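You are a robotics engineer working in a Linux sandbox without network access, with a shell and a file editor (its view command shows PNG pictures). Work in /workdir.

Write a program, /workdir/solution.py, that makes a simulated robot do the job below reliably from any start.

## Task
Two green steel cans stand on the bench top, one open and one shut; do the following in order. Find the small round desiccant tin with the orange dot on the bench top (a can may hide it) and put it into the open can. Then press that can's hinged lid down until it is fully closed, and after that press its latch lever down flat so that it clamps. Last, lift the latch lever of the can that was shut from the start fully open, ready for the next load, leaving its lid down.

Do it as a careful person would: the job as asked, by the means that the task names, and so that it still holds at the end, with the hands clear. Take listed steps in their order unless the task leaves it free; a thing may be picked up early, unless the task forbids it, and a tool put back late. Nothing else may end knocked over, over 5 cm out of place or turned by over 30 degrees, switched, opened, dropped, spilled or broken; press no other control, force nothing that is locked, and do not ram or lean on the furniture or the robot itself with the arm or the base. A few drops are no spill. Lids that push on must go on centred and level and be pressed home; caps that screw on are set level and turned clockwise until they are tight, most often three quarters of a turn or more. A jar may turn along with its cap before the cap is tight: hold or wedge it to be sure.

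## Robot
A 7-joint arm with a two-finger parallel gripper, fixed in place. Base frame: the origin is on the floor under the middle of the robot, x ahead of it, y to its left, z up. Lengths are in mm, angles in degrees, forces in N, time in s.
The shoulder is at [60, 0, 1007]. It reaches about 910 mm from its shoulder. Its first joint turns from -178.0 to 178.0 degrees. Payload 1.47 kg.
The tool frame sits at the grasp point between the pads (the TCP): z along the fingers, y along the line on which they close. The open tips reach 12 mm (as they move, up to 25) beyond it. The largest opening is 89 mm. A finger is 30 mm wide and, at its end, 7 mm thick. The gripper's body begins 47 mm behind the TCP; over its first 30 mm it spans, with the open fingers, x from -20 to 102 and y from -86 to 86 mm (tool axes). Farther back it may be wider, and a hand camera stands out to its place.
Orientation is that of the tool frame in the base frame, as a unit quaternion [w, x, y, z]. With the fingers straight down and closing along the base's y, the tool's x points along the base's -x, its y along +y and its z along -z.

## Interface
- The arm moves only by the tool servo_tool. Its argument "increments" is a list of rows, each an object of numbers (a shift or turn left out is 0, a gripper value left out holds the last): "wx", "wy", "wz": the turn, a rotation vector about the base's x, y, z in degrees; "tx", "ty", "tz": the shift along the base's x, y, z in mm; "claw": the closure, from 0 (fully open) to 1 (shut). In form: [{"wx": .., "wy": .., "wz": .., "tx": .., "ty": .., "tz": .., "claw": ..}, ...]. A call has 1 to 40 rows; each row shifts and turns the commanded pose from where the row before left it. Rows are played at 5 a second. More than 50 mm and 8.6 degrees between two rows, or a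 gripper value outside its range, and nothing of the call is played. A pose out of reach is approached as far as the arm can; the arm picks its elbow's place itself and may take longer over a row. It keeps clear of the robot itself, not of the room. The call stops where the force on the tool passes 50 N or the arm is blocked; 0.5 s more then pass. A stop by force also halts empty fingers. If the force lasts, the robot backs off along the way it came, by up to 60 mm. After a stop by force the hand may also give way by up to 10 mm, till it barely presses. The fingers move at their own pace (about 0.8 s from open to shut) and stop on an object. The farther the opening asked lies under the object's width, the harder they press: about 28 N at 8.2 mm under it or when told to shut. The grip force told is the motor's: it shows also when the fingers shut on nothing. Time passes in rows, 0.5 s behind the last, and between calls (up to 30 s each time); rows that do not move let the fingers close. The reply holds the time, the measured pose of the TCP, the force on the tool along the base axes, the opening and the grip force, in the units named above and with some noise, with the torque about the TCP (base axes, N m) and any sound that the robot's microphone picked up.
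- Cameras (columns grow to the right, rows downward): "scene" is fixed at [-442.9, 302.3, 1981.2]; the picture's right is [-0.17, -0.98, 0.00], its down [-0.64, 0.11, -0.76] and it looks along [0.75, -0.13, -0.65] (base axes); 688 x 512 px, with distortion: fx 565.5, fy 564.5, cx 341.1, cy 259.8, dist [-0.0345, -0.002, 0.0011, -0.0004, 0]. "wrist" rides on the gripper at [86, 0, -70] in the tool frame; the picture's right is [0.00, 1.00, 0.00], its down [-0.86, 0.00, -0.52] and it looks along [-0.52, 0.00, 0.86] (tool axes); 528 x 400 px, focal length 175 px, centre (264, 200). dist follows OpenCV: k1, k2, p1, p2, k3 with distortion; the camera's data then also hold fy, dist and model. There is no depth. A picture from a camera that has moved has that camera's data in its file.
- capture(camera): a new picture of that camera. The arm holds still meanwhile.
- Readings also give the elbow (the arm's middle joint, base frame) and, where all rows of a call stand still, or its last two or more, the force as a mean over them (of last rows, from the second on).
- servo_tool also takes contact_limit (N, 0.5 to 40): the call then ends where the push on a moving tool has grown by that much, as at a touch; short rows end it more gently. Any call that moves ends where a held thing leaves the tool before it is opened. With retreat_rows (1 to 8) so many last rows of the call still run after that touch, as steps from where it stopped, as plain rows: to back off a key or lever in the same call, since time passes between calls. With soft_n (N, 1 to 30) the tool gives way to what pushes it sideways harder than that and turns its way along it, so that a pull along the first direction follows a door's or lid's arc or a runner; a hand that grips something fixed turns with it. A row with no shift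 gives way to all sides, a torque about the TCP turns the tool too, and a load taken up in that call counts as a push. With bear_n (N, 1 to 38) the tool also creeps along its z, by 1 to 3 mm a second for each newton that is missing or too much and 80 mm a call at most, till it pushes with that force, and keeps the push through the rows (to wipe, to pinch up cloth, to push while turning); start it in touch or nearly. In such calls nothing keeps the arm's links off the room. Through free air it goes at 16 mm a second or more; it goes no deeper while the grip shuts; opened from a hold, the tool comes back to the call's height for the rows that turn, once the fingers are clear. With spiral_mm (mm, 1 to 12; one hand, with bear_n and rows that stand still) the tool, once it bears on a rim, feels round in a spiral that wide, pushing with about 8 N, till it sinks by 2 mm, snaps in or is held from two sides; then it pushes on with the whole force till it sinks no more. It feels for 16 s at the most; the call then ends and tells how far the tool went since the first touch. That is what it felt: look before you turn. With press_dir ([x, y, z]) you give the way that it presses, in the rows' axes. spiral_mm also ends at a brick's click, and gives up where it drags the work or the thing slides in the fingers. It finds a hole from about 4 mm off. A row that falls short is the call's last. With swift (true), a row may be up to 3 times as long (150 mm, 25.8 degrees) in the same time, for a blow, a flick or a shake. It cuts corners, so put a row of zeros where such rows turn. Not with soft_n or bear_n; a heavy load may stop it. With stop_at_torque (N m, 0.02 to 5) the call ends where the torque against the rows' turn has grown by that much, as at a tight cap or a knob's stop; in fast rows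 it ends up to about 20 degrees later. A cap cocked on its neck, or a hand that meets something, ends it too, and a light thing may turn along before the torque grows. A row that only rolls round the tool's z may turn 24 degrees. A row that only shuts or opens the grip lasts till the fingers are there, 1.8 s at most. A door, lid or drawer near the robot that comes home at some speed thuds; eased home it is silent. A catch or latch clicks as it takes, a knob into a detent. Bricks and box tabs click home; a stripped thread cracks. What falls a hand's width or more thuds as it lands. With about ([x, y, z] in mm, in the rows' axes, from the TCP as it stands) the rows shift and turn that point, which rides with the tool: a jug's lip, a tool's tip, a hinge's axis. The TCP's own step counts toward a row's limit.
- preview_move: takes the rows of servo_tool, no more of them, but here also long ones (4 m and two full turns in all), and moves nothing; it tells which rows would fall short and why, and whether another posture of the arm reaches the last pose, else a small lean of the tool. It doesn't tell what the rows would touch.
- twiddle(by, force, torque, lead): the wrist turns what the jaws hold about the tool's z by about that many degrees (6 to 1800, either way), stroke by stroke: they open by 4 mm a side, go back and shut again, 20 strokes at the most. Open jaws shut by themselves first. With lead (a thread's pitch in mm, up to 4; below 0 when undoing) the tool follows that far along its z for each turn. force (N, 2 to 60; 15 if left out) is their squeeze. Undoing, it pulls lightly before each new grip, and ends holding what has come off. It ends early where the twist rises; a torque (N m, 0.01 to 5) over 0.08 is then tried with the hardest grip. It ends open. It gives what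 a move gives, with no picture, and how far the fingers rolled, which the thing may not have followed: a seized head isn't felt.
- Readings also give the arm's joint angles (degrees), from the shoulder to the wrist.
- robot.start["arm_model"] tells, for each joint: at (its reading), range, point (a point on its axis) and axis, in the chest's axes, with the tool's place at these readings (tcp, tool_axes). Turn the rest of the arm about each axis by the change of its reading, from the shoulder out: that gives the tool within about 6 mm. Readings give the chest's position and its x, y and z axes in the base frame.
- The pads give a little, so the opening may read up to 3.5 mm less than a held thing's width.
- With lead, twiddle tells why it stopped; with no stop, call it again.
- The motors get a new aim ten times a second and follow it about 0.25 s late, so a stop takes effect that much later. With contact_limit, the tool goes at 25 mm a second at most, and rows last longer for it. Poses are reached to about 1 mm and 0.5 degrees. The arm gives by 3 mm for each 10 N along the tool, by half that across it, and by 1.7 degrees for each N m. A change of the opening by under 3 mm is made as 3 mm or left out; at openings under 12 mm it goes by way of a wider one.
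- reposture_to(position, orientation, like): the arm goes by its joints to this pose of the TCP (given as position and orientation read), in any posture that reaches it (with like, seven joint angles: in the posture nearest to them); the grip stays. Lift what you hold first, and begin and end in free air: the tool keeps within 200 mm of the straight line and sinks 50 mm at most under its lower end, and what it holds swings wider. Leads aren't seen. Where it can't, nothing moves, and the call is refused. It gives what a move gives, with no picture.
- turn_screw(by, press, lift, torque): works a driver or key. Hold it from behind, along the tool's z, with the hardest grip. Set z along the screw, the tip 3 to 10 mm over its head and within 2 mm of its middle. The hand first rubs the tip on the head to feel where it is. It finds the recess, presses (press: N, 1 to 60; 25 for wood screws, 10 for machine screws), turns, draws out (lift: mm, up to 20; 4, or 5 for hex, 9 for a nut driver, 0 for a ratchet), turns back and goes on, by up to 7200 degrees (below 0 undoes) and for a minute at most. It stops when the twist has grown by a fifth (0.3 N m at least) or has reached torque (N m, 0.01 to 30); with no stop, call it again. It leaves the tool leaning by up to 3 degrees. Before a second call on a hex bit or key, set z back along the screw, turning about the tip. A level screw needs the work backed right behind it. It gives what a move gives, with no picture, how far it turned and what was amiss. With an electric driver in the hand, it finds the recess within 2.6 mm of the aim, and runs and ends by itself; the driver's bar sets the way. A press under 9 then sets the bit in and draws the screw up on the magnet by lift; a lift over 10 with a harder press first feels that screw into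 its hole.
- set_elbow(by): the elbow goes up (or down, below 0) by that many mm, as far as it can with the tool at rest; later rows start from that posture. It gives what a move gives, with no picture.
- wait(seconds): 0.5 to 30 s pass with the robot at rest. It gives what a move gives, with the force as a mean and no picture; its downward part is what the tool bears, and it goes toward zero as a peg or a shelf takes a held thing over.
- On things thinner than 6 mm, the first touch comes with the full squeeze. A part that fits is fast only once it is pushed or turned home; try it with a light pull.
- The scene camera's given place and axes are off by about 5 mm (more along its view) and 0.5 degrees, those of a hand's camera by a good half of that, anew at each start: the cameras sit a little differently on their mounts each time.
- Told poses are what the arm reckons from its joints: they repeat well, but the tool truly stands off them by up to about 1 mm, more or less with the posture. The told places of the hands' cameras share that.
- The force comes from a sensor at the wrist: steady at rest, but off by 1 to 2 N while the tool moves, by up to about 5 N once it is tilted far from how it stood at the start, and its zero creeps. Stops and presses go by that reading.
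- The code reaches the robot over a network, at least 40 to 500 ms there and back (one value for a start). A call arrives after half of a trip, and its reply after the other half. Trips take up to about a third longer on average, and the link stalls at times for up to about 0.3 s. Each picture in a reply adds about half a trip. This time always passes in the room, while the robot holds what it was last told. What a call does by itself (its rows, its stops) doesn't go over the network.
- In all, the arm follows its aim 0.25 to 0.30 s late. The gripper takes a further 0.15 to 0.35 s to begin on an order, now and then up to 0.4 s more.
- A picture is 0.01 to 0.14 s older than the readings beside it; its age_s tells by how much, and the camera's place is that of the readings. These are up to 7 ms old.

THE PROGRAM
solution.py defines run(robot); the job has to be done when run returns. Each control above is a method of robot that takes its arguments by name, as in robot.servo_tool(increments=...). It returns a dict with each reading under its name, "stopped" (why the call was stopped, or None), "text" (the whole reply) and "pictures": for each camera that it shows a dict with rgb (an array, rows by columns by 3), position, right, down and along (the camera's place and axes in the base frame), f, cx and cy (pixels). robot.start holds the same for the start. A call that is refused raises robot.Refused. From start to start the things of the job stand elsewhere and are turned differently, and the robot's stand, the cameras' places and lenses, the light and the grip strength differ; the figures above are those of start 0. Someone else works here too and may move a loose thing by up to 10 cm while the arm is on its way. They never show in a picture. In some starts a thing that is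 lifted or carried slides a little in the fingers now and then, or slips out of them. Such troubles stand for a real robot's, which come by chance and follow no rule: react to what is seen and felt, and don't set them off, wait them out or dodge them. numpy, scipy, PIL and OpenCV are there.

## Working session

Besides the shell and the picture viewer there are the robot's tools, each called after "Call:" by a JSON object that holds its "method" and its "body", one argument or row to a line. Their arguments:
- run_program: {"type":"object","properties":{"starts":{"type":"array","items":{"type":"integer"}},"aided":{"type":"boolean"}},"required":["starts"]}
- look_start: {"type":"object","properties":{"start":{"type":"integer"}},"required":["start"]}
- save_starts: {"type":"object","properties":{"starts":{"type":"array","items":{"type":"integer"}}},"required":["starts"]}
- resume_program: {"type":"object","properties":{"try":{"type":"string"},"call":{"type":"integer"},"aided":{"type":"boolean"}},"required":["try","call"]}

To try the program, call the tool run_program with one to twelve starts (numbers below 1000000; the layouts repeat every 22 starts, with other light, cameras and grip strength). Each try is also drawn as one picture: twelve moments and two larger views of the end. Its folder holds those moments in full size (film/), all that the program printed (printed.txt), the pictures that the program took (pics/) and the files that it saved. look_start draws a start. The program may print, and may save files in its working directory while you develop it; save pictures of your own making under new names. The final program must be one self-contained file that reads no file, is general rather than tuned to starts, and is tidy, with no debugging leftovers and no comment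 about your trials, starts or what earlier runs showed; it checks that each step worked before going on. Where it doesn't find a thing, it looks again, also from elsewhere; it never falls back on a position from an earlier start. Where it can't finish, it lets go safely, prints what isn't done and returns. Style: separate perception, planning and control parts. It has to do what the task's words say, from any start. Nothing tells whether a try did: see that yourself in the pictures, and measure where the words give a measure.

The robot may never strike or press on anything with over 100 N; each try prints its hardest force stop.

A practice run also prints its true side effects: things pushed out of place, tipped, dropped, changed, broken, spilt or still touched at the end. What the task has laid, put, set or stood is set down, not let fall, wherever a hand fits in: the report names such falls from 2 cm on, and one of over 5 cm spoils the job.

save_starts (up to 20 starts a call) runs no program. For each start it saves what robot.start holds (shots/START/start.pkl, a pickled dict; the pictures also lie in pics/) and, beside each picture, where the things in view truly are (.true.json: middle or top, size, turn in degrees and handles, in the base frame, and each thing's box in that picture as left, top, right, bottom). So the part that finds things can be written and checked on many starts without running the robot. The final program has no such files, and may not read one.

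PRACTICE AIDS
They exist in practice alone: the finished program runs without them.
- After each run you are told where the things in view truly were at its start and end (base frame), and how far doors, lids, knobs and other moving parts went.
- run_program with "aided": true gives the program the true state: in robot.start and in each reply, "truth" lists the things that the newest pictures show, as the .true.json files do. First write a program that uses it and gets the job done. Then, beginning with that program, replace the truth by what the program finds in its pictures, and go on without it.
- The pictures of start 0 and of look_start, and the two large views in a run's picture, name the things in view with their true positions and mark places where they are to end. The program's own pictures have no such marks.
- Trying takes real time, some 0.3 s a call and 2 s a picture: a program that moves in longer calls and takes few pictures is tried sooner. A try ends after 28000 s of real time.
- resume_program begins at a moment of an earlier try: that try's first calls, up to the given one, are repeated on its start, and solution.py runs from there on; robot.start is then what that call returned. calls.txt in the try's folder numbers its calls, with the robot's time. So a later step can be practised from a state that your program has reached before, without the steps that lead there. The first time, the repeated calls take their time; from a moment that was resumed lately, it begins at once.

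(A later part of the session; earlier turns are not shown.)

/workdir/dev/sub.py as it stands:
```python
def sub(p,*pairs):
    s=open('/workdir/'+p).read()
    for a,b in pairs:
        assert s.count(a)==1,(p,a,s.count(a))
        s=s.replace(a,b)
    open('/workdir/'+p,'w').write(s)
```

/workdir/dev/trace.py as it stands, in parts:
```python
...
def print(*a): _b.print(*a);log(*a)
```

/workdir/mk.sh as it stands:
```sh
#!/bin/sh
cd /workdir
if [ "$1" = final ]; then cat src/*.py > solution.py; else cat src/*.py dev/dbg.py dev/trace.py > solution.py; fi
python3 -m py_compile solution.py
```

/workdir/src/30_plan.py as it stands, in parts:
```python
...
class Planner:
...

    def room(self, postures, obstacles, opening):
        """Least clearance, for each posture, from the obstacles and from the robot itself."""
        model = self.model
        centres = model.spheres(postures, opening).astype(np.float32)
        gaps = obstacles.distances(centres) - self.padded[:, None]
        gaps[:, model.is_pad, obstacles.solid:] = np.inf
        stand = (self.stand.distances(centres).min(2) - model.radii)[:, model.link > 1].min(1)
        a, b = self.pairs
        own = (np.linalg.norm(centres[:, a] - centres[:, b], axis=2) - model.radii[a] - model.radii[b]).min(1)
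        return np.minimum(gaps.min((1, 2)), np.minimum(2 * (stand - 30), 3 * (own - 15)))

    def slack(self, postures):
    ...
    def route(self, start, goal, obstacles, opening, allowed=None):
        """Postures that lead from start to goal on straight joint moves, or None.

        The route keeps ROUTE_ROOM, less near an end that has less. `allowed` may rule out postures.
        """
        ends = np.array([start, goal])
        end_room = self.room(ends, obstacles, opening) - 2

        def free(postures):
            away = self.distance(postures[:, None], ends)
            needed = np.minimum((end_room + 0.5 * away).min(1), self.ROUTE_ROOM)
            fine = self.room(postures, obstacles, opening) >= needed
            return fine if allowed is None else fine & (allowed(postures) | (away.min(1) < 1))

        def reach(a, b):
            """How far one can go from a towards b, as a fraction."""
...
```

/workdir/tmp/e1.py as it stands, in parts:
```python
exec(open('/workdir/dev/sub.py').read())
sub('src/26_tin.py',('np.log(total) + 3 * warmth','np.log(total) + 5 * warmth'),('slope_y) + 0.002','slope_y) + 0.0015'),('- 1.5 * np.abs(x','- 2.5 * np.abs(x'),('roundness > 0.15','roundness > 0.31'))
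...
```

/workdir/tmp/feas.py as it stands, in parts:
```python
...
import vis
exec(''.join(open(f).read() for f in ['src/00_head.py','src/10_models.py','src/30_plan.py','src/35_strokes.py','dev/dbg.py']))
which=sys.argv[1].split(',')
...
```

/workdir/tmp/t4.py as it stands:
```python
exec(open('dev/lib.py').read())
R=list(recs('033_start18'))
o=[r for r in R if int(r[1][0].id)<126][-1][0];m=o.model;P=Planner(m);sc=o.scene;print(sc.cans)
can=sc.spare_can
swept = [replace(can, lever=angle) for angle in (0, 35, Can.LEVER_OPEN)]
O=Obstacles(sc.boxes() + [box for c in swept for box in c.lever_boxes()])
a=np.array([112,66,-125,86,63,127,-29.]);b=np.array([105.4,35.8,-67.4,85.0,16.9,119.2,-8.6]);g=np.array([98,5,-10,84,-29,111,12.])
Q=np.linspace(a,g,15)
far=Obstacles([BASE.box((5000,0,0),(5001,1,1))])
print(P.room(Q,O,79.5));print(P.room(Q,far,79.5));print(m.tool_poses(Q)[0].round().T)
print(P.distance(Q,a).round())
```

```bash
cd /workdir; cat src/35_strokes.py src/28_observer.py
```

```text
def tips_at(point, axes, opening):
    """Tool pose that brings the middle of the finger tips to a point."""
    return Frame(point - axes[:, 2] * ArmModel.tip_reach(opening), axes)


def leaning(heading, lean, roll=0.0):
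    """Fingers down and leaned, so that the hand stands off towards `heading`; then rolled."""
    return turn(UP, heading) @ turn([0, 1, 0], lean) @ np.diag([-1.0, 1.0, -1.0]) @ turn(UP, roll)


def tip_extent(axes, direction, half_span=ArmModel.PAD_THICKNESS):
    """How far the corners of the finger tips stand out from their middle in a direction."""
    x, y, _ = np.abs(direction @ axes)
    return x * ArmModel.PAD_HALF_WIDTH + y * half_span


class Stroke:
    """A move of the tool, in named phases, that can be made in many variants.

    RANGES gives each parameter of a variant either as a (low, high) span or as a list of choices.
    """
    RANGES = {}
    DRAWS, LEAST_ROOM, AMPLE_ROOM, OPENING = 200, 3.0, 15.0, None

    def draw(self, random):
        return SimpleNamespace(**{name: random.uniform(*span) if isinstance(span, tuple) else random.choice(span)
                                  for name, span in self.RANGES.items()})

    def vary(self, variant, spread, random):
        values = dict(vars(variant))
        for name, span in self.RANGES.items():
            if isinstance(span, tuple):
                values[name] = float(np.clip(random.normal(values[name], spread * np.ptp(span)), *span))
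        return SimpleNamespace(**values)

    def penalty(self, variant):
        return 0.0

    def phases(self, variant):
        """Yield the name and the waypoints of each phase, in order."""
        raise NotImplementedError

    def first_pose(self, variant):
        return next(self.phases(variant))[1][0].pose

    def waypoints(self, variant):
        return [waypoint for _, phase in self.phases(variant) for waypoint in phase]


class Look(Stroke):
    """Hold the hand's camera so that it sees as many as it can of some points round a target."""
    DRAWS, LEAST_ROOM, AMPLE_ROOM, OPENING = 120, 15.0, 40.0, ArmModel.OPEN

    def __init__(self, model, boxes, screens, points, target, distance, elevation=(45, 88), azimuth=(-180, 180)):
        """The arm keeps clear of `boxes`; `screens` block the view. The ranges place the camera about the target."""
        self.RANGES = dict(distance=distance, elevation=elevation, azimuth=azimuth, roll=(-180, 180), dip=(5, 35))
        self.mount, self.obstacles, self.screens = model.camera, Obstacles(boxes), screens
        self.points, self.target = points, target

    def camera(self, variant):
        aimed = leaning(variant.azimuth, 90 - variant.elevation, variant.roll)
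        return Frame(self.target - aimed[:, 2] * variant.distance, aimed @ turn([-1, 0, 0], variant.dip))

    def penalty(self, variant):
        """Points count as seen in the part of the picture above the fingers."""
        camera = self.camera(variant)
        x, y, z = camera.local(self.points).T
        framed = (np.abs(x) < 1.35 * z) & (y > -1.05 * z) & (y < 0.12 * z)
        return 120 * (1 - (framed & in_sight(camera.origin, self.points, self.screens)).mean())

    def phases(self, variant):
        camera = self.camera(variant)
        axes = camera.axes @ self.mount.axes.T
        yield "hover", [Waypoint(Frame(camera.origin - axes @ self.mount.origin, axes), self.obstacles, self.OPENING)]


class PickTin(Stroke):
    """Come down on the tin and take it by its sides."""
    RANGES = dict(heading=(-180, 180), lean=(-38, 38))
    AMPLE_ROOM, OPENING, HOVER, TIP_HEIGHT = 18.0, 72.0, 70.0, 2.0

    def __init__(self, scene):
        self.tin = scene.tin
        top, *fixtures = scene.bench.boxes()
        self.obstacles = Obstacles(fixtures + scene.load_can.boxes() + scene.spare_can.boxes(), [top])

    def penalty(self, variant):
        return 0.7 * abs(variant.lean)

    def phases(self, variant):
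        axes = leaning(variant.heading, variant.lean)
        downhill = -axes[:, 0] * np.sign(axes[2, 0]) * min(abs(variant.lean) / 3, 8)
        tips = np.r_[self.tin[:2] - downhill[:2], BENCH_TOP + self.TIP_HEIGHT + tip_extent(axes, UP)]
        grasp = tips_at(tips, axes, 2 * TIN_RADIUS)

        def above(height, opening):
            return Waypoint(grasp.shifted(-axes[:, 2] * height), self.obstacles, opening)

        yield "hover", [above(self.HOVER, self.OPENING)]
        yield "descend", [above(height, self.OPENING) for height in (45, 20, 0)]
        yield "lift", [above(height, 2 * TIN_RADIUS) for height in (25, 50)]


class PlaceTin(Stroke):
    """Lower the tin to the can's floor. The hand only fits in when it is turned aslant."""
    RANGES = dict(along=(-80, 100), end=[0, 180], side=[1, -1], slant=(27, 34), pitch=(-25, 25))
    LEAST_ROOM, AMPLE_ROOM, HOVER, RELEASE = 2.0, 9.5, 235.0, 58.0

    def __init__(self, scene, tin_axis):
        """`tin_axis` is the held tin's axis in the tool frame."""
        self.can, self.tin_axis = scene.load_can, tin_axis
        self.obstacles = Obstacles(scene.boxes())
        cover = ArmModel.HAND + ArmModel.finger_spheres(self.RELEASE)
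        self.centres, self.radii = np.array([centre for centre, _ in cover]), np.array([r for _, r in cover])

    def axes(self, variant):
        heading = self.can.yaw + variant.end + variant.side * variant.slant
        return turn(self.can.frame.axes[:, 1], variant.pitch) @ leaning(heading, 0)

    def penalty(self, variant):
        tilt = np.degrees(np.arccos(min(abs(self.axes(variant)[2] @ self.tin_axis), 1)))
        return 0.5 * tilt + 0.1 * abs(variant.pitch)

    def phases(self, variant):
        axes = self.axes(variant)
        across = self.centres @ (self.can.frame.axes[:, 1] @ axes)
        middle = ((across + self.radii).max() + (across - self.radii).min()) / 2
        floor = self.can.frame.point([variant.along, -middle, 0])

        def at(height):
            tips = floor + axes[:, 2] * height / axes[2, 2]
            return Waypoint(tips_at(tips, axes, 2 * TIN_RADIUS), self.obstacles, self.RELEASE)

        yield "hover", [at(self.HOVER)]
        yield "descend", [at(height) for height in (195, 160, 125, 90, 60, 35)]
        yield "seat", [at(14)]


class LowerLid(Stroke):
    """Take the lid's side edge loosely between the fingers, and ease it down to just over the rim."""
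    RANGES = dict(side=[1, -1], camera=[1, -1], radius=(200, 276), first=(-35, 50), last=(-35, 50), tilt=(3, 30))
    DRAWS, AMPLE_ROOM = 300, 13.0
    OPENING, NARROW, DEPTH, RIM_GAP = 62.0, 36.0, 15.0, 4.0

    def __init__(self, scene):
        self.can = can = scene.load_can
        self.angles = list(np.linspace(can.lid, 12.0, 10))
        fixed = scene.bench.boxes() + scene.spare_can.boxes()
        moved = [replace(can, lid=angle) for angle in self.angles + [5.0]]
        self.obstacles = [Obstacles(fixed + c.lever_boxes(), c.lid_boxes() + c.body_boxes()) for c in moved]

    def penalty(self, variant):
        return (276 - variant.radius) / 6 + (abs(variant.first) + abs(variant.last) + variant.tilt) / 20

    def cradle(self, variant, angle, opening, back=0.0):
        """Tool pose with the lid's skirt lying on the lower pad, or `back` mm short of that."""
        slant = np.radians(np.interp(angle, [self.angles[-1], self.angles[0]], [variant.last, variant.first]))
        tilt = np.radians(variant.tilt)
        inward = np.array([-np.sin(slant), -variant.side * np.cos(slant), 0])
        fingers = inward * np.cos(tilt) - UP * np.sin(tilt)
        closing = inward * np.sin(tilt) + UP * np.cos(tilt)
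        axes = np.column_stack([variant.camera * np.cross(closing, fingers), variant.camera * closing, fingers])
        skirt = np.array([variant.radius, variant.side * Can.LID_HALF_WIDTH, Can.LID_SKIRT])
        tips = skirt + fingers * self.DEPTH / np.cos(tilt) + closing * self.NARROW / 2 - inward * back
        lid = replace(self.can, lid=angle).lid_frame
        return tips_at(lid.point(tips), lid.axes @ axes, opening)

    def phases(self, variant):
        start = self.angles[0] - np.degrees(5.0 / variant.radius)
        for name, backs in (("hover", [60]), ("insert", [30, 0])):
            yield name, [Waypoint(self.cradle(variant, start, self.OPENING, back), self.obstacles[0], self.OPENING)
                         for back in backs]
        arc = [self.cradle(variant, angle, self.NARROW) for angle in self.angles[1:]]
        tips = arc[-1].point([0, 0, ArmModel.tip_reach(self.NARROW)])
        lowest = tips[2] - tip_extent(arc[-1].axes, UP, self.NARROW / 2 + ArmModel.PAD_THICKNESS)
        spare = lowest - (BENCH_TOP + Can.HEIGHT + self.RIM_GAP)
        arc.append(self.cradle(variant, self.angles[-1] - np.degrees(spare / variant.radius), self.NARROW))
        yield "lower", [Waypoint(pose, near, self.NARROW) for pose, near in zip(arc, self.obstacles[1:])]
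        outward = self.can.frame.axes[:, 1] * variant.side
        yield "withdraw", [Waypoint(arc[-1].shifted(outward * 34), self.obstacles[-1], self.NARROW)]
        yield "leave", [Waypoint(arc[-1].shifted(outward * 55 + UP * 15), self.obstacles[-1], self.NARROW)]


class PressLid(Stroke):
    """Press on the lid near its free end with the shut fingers."""
    RANGES = dict(heading=(-180, 180), lean=(-35, 35))
    DRAWS, AMPLE_ROOM, OPENING, RADIUS = 80, 20.0, 0.0, 258.0

    def __init__(self, scene, more):
        """The arm also keeps clear of the boxes in `more`."""
        self.can = can = scene.load_can
        top, handle = can.lid_boxes()
        others = scene.bench.boxes() + scene.spare_can.boxes() + can.lever_boxes() + [handle] + more
        self.obstacles = Obstacles(others, can.body_boxes() + [top])

    def penalty(self, variant):
        return 0.5 * abs(variant.lean)

    def phases(self, variant):
        axes = leaning(variant.heading, variant.lean)
        spot = self.can.lid_frame.point([self.RADIUS, 0, Can.LID_TOP + tip_extent(axes, UP)])
        for name, height in (("hover", 55), ("near", 30), ("touch", 0)):
            yield name, [Waypoint(tips_at(spot + UP * height, axes, 0), self.obstacles, 0)]


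class PressLever(Stroke):
    """Push the lever round with the shut finger tips until it lies flat."""
    RANGES = dict(swing=(-100, 100), lean=(5, 70), roll=(-180, 180), rock=(0, 40), radius=(36, 54), across=(0, 0))
    DRAWS, LEAST_ROOM, AMPLE_ROOM, OPENING = 300, 2.0, 12.0, 0.0

    def __init__(self, scene):
        self.can = can = scene.load_can
        self.angles = np.linspace(Can.LEVER_OPEN, 0, 8)
        fixed = scene.bench.boxes() + scene.spare_can.boxes() + can.body_boxes() + can.lid_boxes()
        self.obstacles = {angle: Obstacles(fixed, replace(can, lever=angle).lever_boxes()) for angle in self.angles}

    def penalty(self, variant):
        return abs(variant.swing) / 8 + abs(variant.lean - 30) / 5 + variant.rock / 5 + (54 - variant.radius) / 3

    def finger(self, axes):
        """The middle of what pushes, from the middle of the tips, and half its span along the tool's y."""
        return np.zeros(3), ArmModel.PAD_THICKNESS

    def pushing(self, variant, angle, clear=0.0):
        """Tool pose that holds the lever at an angle, or stands `clear` mm off its face."""
        upright = leaning(self.can.yaw + variant.swing, variant.lean, variant.roll)
        axes = turn(self.can.frame.axes[:, 1], -variant.rock * angle / Can.LEVER_OPEN) @ upright
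        offset, half_span = self.finger(upright)
        lever = replace(self.can, lever=angle).lever_frame
        stand_off = Can.LEVER_FACE + tip_extent(axes, lever.axes[:, 0], half_span) + clear
        spot = lever.point([stand_off, variant.across * np.sign(variant.swing), -variant.radius])
        return tips_at(spot - axes @ offset, axes, self.OPENING)

    def phases(self, variant):
        def at(angle, clear=0.0):
            return Waypoint(self.pushing(variant, angle, clear), self.obstacles[angle], self.OPENING)

        yield "hover", [at(self.angles[0], 35)]
        yield "push", [at(angle) for angle in self.angles[:-1]]
        yield "home", [at(0.0)]
        off = at(0.0, 5)
        yield "leave", [off, replace(off, pose=off.pose.shifted(UP * 15 - off.pose.axes[:, 2] * 25))]


class PressLeverFromSide(PressLever):
    """For a lever that faces away: reach round the can's corner with one finger of the open hand."""
    RANGES = dict(swing=(75, 108), lean=(25, 60), roll=(55, 125), rock=(0, 40), radius=(32, 50), across=(0, 16),
                  side=[1, -1], flip=[0, 180])
    OPENING = ArmModel.OPEN

    def penalty(self, variant):
        return 25 + variant.rock / 5 + (50 - variant.radius) / 3

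    def finger(self, axes):
        lower = -np.sign(axes[2, 1])
        return np.array([0, lower * (self.OPENING + ArmModel.PAD_THICKNESS) / 2, 0]), ArmModel.PAD_THICKNESS / 2

    def pushing(self, variant, angle, clear=0.0):
        turned = dict(vars(variant), swing=variant.side * variant.swing, roll=variant.roll + variant.flip)
        return super().pushing(SimpleNamespace(**turned), angle, clear)


class Swing(Stroke):
    """Pinch a hinged part of a can and swing it about its pivot; the hand turns ahead of it by LEAD."""
    WIDTH, LEAD, LEAVE = None, 0.0, 35.0

    def __init__(self, frames, obstacles):
        """For each stage of the swing: the part's frame, at its pivot, and what the arm must keep clear of."""
        self.frames, self.obstacles = frames, obstacles

    def grasp(self, variant):
        raise NotImplementedError

    def phases(self, variant):
        def back(pose, distance, obstacles):
            return Waypoint(pose.shifted(-pose.axes[:, 2] * distance), obstacles, self.OPENING)

        grasp, first = self.grasp(variant), self.frames[0]
        yield "hover", [back(grasp, 50, self.obstacles[0])]
        yield "approach", [back(grasp, distance, self.obstacles[0]) for distance in (25, 0)]
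        pinch = np.array([0, 0, ArmModel.tip_reach(self.WIDTH) - 10])
        held, swung = first.local(grasp.point(pinch)), []
        for frame in self.frames[1:]:
            axes = turn(first.axes[:, 1], -self.LEAD) @ frame.axes @ first.axes.T @ grasp.axes
            swung.append(Frame(frame.point(held) - axes @ pinch, axes))
        yield "swing", [Waypoint(pose, near, self.WIDTH) for pose, near in zip(swung, self.obstacles[1:])]
        yield "leave", [back(swung[-1], distance, self.obstacles[-1]) for distance in (0, self.LEAVE)]


class LiftLever(Swing):
    """Take a lever's lip by its two edges and swing it open. The twist of the pads keeps the lid from lifting."""
    RANGES = dict(lean=(0, 90), roll=[0, 180])
    DRAWS, LEAST_ROOM, AMPLE_ROOM = 200, 1.0, 15.0
    OPENING, WIDTH, LEAD, WALL_GAP = 80.0, 2 * Can.LEVER_HALF_WIDTH, 8.0, 5.0

    def __init__(self, scene, index):
        self.can = can = scene.cans[index]
        stages = [replace(can, lever=angle) for angle in np.linspace(can.lever, Can.LEVER_OPEN + 2, 9)]
        fixed = scene.bench.boxes() + scene.cans[1 - index].boxes() + can.body_boxes() + can.lid_boxes()
        super().__init__([stage.lever_frame for stage in stages],
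                         [Obstacles(fixed, stage.lever_boxes()) for stage in stages])

    def penalty(self, variant):
        return abs(variant.lean - 60) / 6

    def grasp(self, variant):
        can = self.can
        axes, outward = leaning(can.yaw, variant.lean - can.lever, variant.roll), can.frame.axes[:, 0]
        tips = can.lip_frame.point([0, 0, -Can.LIP_LENGTH / 2]) + axes[:, 2] * 12
        room = can.frame.local(tips)[0] - tip_extent(axes, outward) - Can.HALF_LENGTH
        return tips_at(tips + outward * max(self.WALL_GAP - room, 0), axes, self.WIDTH)


class LiftLeverFromSide(LiftLever):
    """For a lever that faces away: reach round the can's corner and take the lip by its two faces."""
    RANGES = dict(side=[1, -1], camera=[1, -1], slant=(0, 40), tilt=(0, 16), shift=(0, 8))
    OPENING, WIDTH, LEAD, DEPTH = 16.0, 4.0, 0.0, 14.0

    def penalty(self, variant):
        return 40 + variant.shift + variant.tilt / 2

    def grasp(self, variant):
        slant, tilt = np.radians([variant.slant, variant.tilt])
        inward, outward = np.array([0, -variant.side * np.cos(slant), np.sin(slant)]), np.array([1.0, 0, 0])
        fingers = inward * np.cos(tilt) - outward * np.sin(tilt)
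        closing = variant.camera * (inward * np.sin(tilt) + outward * np.cos(tilt))
        corner = np.array([0, variant.side * Can.LEVER_HALF_WIDTH, -Can.LIP_LENGTH - variant.shift])
        tips = corner + inward * self.DEPTH / 2 + fingers * self.DEPTH / 2
        lip, axes = self.can.lip_frame, np.column_stack([np.cross(closing, fingers), closing, fingers])
        return tips_at(lip.point(tips), lip.axes @ axes, self.WIDTH)


class ByHandle(Swing):
    """Take the load can's unlatched lid by its handle, and lead the can through some stages."""
    RANGES = dict(lean=(-25, 35), roll=[0, 180], radius=(125, 180))
    OPENING, WIDTH = 45.0, 2 * Can.HANDLE_RADIUS

    def __init__(self, scene, stages):
        self.stages = stages
        fixed = scene.bench.boxes() + scene.spare_can.boxes()
        super().__init__([stage.lid_frame for stage in stages], [Obstacles(fixed, stage.boxes()) for stage in stages])

    def penalty(self, variant):
        return abs(variant.lean) / 3 + (180 - variant.radius) / 10

    def grasp(self, variant):
        can = self.stages[0]
        axes = leaning(can.yaw, variant.lean, variant.roll)
        tips = can.lid_frame.point([variant.radius, 0, Can.LID_TOP + 2 + tip_extent(axes, UP)])
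        return tips_at(tips, axes, self.WIDTH)


class RaiseLid(ByHandle):
    """Swing the lid open."""

    def __init__(self, scene):
        super().__init__(scene, [replace(scene.load_can, lid=angle) for angle in np.linspace(0, Can.LID_OPEN - 1, 12)])


class DrawBack(ByHandle):
    """Where the open lever has landed on the other can: draw the can back a little, and let the lid down."""
    CLEAR, FARTHEST = 9.0, 36.0

    def __init__(self, scene, ajar):
        can, back = replace(scene.load_can, lid=ajar), self.clear_place(scene)
        super().__init__(scene, [can, replace(back, lid=ajar), replace(back, lid=0.5)])

    @classmethod
    def clear_place(cls, scene):
        """The load can, drawn back as far as its open lever needs to pass the other can."""
        can, other = replace(scene.load_can, lid=0.0, lever=Can.LEVER_OPEN), Obstacles(scene.spare_can.boxes())
        lever = np.vstack([box_edges(box, 3.0, 0.0)[0] for box in can.lever_boxes()])
        shifts = -np.arange(0, cls.FARTHEST, 2)[:, None] * can.frame.axes[:, 0]
        clear = [shift for shift in shifts if other.distances(lever + shift).min() > cls.CLEAR]
        return can.moved_to(can.place + (clear[0] if clear else shifts[-1]))


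class Observer:
    """Turns pictures into a Scene, and keeps that up to date."""
    OPEN_BONUS, CLOSE_CALL = 15.0, 45.0

    def __init__(self, model):
        self.model, self.whites = model, {}
        self.tracker = self.bench = self.tin = None
        self.tin_may_be_upturned = False

    def view(self, name, picture, posture, opening):
        view = View(name, picture, self.model, posture, opening, self.whites.get(name))
        self.whites[name] = view.white
        if self.tracker:
            view.camera = self.tracker.camera(view)
        return view

    @property
    def scene(self):
        return Scene(self.bench, self.tracker.can(LOAD), self.tracker.can(SPARE), self.tin)

    def assume(self, index, **angles):
        """Take note of a new angle of a can's lid or lever; the hand may have nudged the can meanwhile."""
        self.tracker.shapes[index] = replace(self.tracker.shapes[index], **angles)
        self.tracker.loosen(index)

    def assume_place(self, index, can):
        """Take note that the hand has moved a can to about this place."""
        self.tracker.put(index, self.tracker.can(index).moved_to(can.place))

    def turn_round(self, index):
        """Take note that a shut can has its latch at the other end."""
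        self.tracker.state[self.tracker.CANS[index]] += [0, 0, 180]

    def find_cans(self, views):
        """Start afresh from these views. Returns every can that they may show, on any likely reading."""
        earlier = [self.scene.cans] if self.tracker else []
        readings = [(score + self.OPEN_BONUS * bool(can.lid), can, shut)
                    for score, can, shut in CanSearch(views).pairs(earlier)]
        readings.sort(key=lambda reading: -reading[0])
        self.tracker = None
        if readings and readings[0][2]:
            _, can, shut = readings[0]
            roles = [(can, shut)] if can.lid else [(can, shut), (shut, can)]
            pairs = [(load, replace(spare, yaw=spare.yaw + half)) for load, spare in roles for half in (0, 180)]
            self.tracker = Tracker(max(pairs, key=lambda pair: self._trays_seen(views, Bench(pair[1]))))
            self.tracker.refine(views, Bench(self.tracker.can(SPARE)).boxes())
            self.bench = Bench(self.tracker.can(SPARE))
        return [can for score, *cans in readings if score > readings[0][0] - self.CLOSE_CALL for can in cans if can]

    @staticmethod
    def _trays_seen(views, bench):
        """How well the views show brass where this bench would have its trays; its front must face the robot."""
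        votes = 0.0
        for view in views:
            pixels = view.project(bench.tray_tops())
            red, blue = (sample(view.rgb[..., k], pixels[view.shows(pixels)]) for k in (0, 2))
            votes += np.sum(red > 1.35 * blue + 0.03)
        return votes + 20 * (bench.frame.local(np.zeros(3))[0] < 0)

    def follow_cans(self, views):
        """Refine the places of the cans, and find them again if they were moved. True if one was."""
        fixtures, search, moved = self.bench.boxes(), CanSearch(views), False
        staying = deepcopy(self.tracker).refine(views, fixtures)
        for index in (LOAD, SPARE):
            can, other = self.tracker.can(index), self.tracker.can(1 - index)
            rough = search.best_place(can, other, can.place[:2] - 125, can.place[:2] + 126,
                                      can.yaw + np.arange(-30, 31, 15))
            rivals = []
            for guess in [rough or can] + [replace(can, yaw=can.yaw + twist) for twist in (-7, 0, 7)]:
                tracker = deepcopy(self.tracker)
                tracker.put(index, guess)
                rivals.append((tracker.refine(views, fixtures)[index], tracker.can(index)))
            support, found = max(rivals, key=lambda rival: rival[0])
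            near = np.linalg.norm(found.frame.origin - can.frame.origin) < 25  # may be a neighbour's edge
            if support > staying[index] + 0.2 * abs(staying[index]) + (40 if near else 20):
                self.tracker.put(index, found)
                moved = True
        self.tracker.refine(views, fixtures)
        bench = Bench(self.tracker.can(SPARE))
        if (self.bench.has_in_place(self.tracker.can(SPARE))
                or self._trays_seen(views, bench) > self._trays_seen(views, self.bench) + 15):
            self.bench = bench
        return moved

    def find_latch_end(self, views, index):
        """Turn a shut can round if the views show the outline of a lever rather at its other end."""
        can, screens = self.tracker.can(index), self.bench.boxes() + self.tracker.can(1 - index).outline_boxes()

        def support(guess):
            edges = [find_edges(view, guess, guess.outline_boxes()[4:], screens, 2, 3.0) for view in views]
            return sum(np.where(part.agreeing, 1, -0.6).sum() for part in edges)

        if support(replace(can, yaw=can.yaw + 180)) > support(can):
            self.turn_round(index)

    def lever_angle(self, view, index):
        """How far a view shows a shut can's lever to stand open; a lever that lies flat hardly shows."""
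        can, screens = self.tracker.can(index), self.bench.boxes() + self.tracker.can(1 - index).outline_boxes()
        angles = np.arange(0.0, Can.LEVER_OPEN + 1, 2)
        evidence = [lever_evidence(view, replace(can, lever=angle), screens) for angle in angles]
        return float(angles[np.argmax(evidence)]) if max(evidence) > 2 else 0.0

    def find_tin(self, views, near=None, span=900.0, decoys=()):
        """Look for the tin on the bench top or on the open can's floor. True if it was seen."""
        centre = np.r_[(600.0, 0.0) if near is None else near[:2], BENCH_TOP + TIN_HEIGHT]
        screens = self.scene.boxes()

        def seen_by(detect, cameras):
            return [(strength, np.linalg.norm(place - view.camera.origin), place)
                    for view in cameras for strength, place in detect(view, centre, span)
                    if self.bench.holds(place, -100) and in_sight(view.camera.origin, place[None], screens)[0]
                    and all(np.linalg.norm(place - decoy) > 50 for decoy in decoys)]

        sightings = seen_by(find_dots, views)
        if not sightings and self.tin_may_be_upturned:
            sightings = seen_by(find_discs, [view for view in views if view.name == "wrist"])
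        if sightings:
            clearest = max(sightings, key=lambda sighting: sighting[0])[2]
            same = [sighting for sighting in sightings if np.linalg.norm(sighting[2] - clearest) < 50]
            self.tin = min(same, key=lambda sighting: sighting[1])[2]
        return bool(sightings)

    def hiding_places(self):
        """A grid of the places within reach where the tin may lie."""
        spots = np.stack(np.meshgrid(np.arange(-300, 1000, 30.0), np.arange(-900, 901, 30.0),
                                     [BENCH_TOP + TIN_HEIGHT]), -1).reshape(-1, 3)
        spots = spots[self.bench.holds(spots) & (np.linalg.norm(spots - self.model.shoulder, axis=1) < 950)]
        return spots[Obstacles(self.scene.boxes()[1:]).distances(spots).min(1) > TIN_RADIUS - 8]

    def unseen(self, views, spots):
        """Those of the spots where none of the views would have shown the whole tin."""
        rings = spots[:, None] + np.c_[ring_offsets(TIN_RADIUS - 10, 4), np.zeros(4)]
        seen = np.zeros(len(spots), bool)
        least_detail = 0.36 if self.tin_may_be_upturned else 0.17  # pixels to the mm
        for view in views:
            origin = view.camera.origin
            sharp = view.focal[0] * (origin[2] - spots[:, 2]) / ((spots - origin) ** 2).sum(1) > least_detail
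            seen |= sharp & (view.shows(view.project(rings)) & in_sight(origin, rings, self.scene.boxes())).all(1)
        return spots[~seen]
```

```bash
cd /workdir; cat > tmp/e.py <<'EOF'
exec(open('dev/sub.py').read())
sub('src/30_plan.py',
('''    def room(self, postures, obstacles, opening):
        """Least clearance, for each posture, from the obstacles and from the robot itself."""
        model = self.model
''','''    def clearances(self, postures, obstacles, opening):
        """Two least clearances for each posture: from the obstacles, and from them and the robot itself."""
        model = self.model
'''),
('''        return np.minimum(gaps.min((1, 2)), np.minimum(2 * (stand - 30), 3 * (own - 15)))
''','''        outer = gaps.min((1, 2))
        return np.column_stack([outer, np.min([outer, 2 * (stand - 30), 3 * (own - 15)], axis=0)])

    def room(self, postures, obstacles, opening):
        return self.clearances(postures, obstacles, opening).min(1)
'''),
('''        The route keeps ROUTE_ROOM, less near an end that has less. `allowed` may rule out postures.
''','''        Both clearances keep ROUTE_ROOM, less near an end that has less. `allowed` may rule out postures.
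'''),
('''        end_room = self.room(ends, obstacles, opening) - 2
''','''        end_room = self.clearances(ends, obstacles, opening) - 2
'''),
('''            needed = np.minimum((end_room + 0.5 * away).min(1), self.ROUTE_ROOM)
            fine = self.room(postures, obstacles, opening) >= needed
''','''            needed = np.minimum((end_room + 0.5 * away[..., None]).min(1), self.ROUTE_ROOM)
            fine = (self.clearances(postures, obstacles, opening) >= needed).all(1)
'''))
EOF
python3 tmp/e.py; cat >> tmp/t4.py <<'EOF'
t=time.time();r=P.route(a,g,O,79.5);print(time.time()-t,r)
if r:
    N=[a]+r
    Q=np.vstack([np.linspace(x,y,12) for x,y in zip(N,N[1:])])
    print(P.clearances(Q,O,79.5).round().T)
EOF
python3 tmp/t4.py
```

```text
(Can(x=440.37435920332376, y=316.35263072393184, yaw=41.55208691235083, lid=103.0, lever=70.0), Can(x=439.9195499777129, y=580.7578968631362, yaw=-135.07689074370063, lid=0.0, lever=28.0))
[-67.9 -55.1 -41.8 -28.4 -17.6  -9.8 -17.  -18.7 -14.7 -24.1 -18.4  -7.1  20.6  35.2  54.7]
[-67.9 -55.1 -41.8 -28.4 -14.9  -1.6  11.5  24.2  39.4  46.6  46.6  46.1  51.   63.9  80.3]
[[ 315.  322.  323.  319.  312.  303.  293.  283.  274.  264.  254.  243.  231.  215.  197.]
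 [ 377.  360.  347.  336.  329.  324.  323.  325.  330.  337.  348.  361.  375.  388.  401.]
 [1120. 1093. 1068. 1048. 1032. 1022. 1016. 1014. 1018. 1026. 1040. 1059. 1084. 1116. 1154.]]
[  0.   9.  17.  26.  35.  43.  52.  61.  69.  78.  87.  95. 104. 112. 121.]
0.7547321319580078 [array([110.7,  47.1, -98.7,  70.3,  54.2, 129. ,   1.7]), array([116.1,  30.8, -68.8,  69.4,  35.4, 128.6,  25. ]), array([ 98.,   5., -10.,  84., -29., 111.,  12.])]
[[  8.  10.  12.  15.  19.  23.  27.  31.  34.  34.  36.  40.  40.  39.  41.  43.  47.  44.  43.  45.  49.  52.  57.  64.  64.  55.  46.  39.  34.  31.  30.  31.  34.
   39.  46.  55.]
 [-68. -65. -62. -58. -55. -51. -48. -44. -40. -36. -32. -28. -28. -28. -27. -27. -26. -24. -23. -20. -17. -13. -12. -14. -14.  -5.   4.  11.  18.  24.  30.  31.  34.
   39.  46.  55.]]
```

```bash
cd /workdir; awk 'length>120' src/*.py; ./mk.sh; ls -la solution.py
```

```text
-rw-r--r-- 1 agent agent 106388 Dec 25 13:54 solution.py
```

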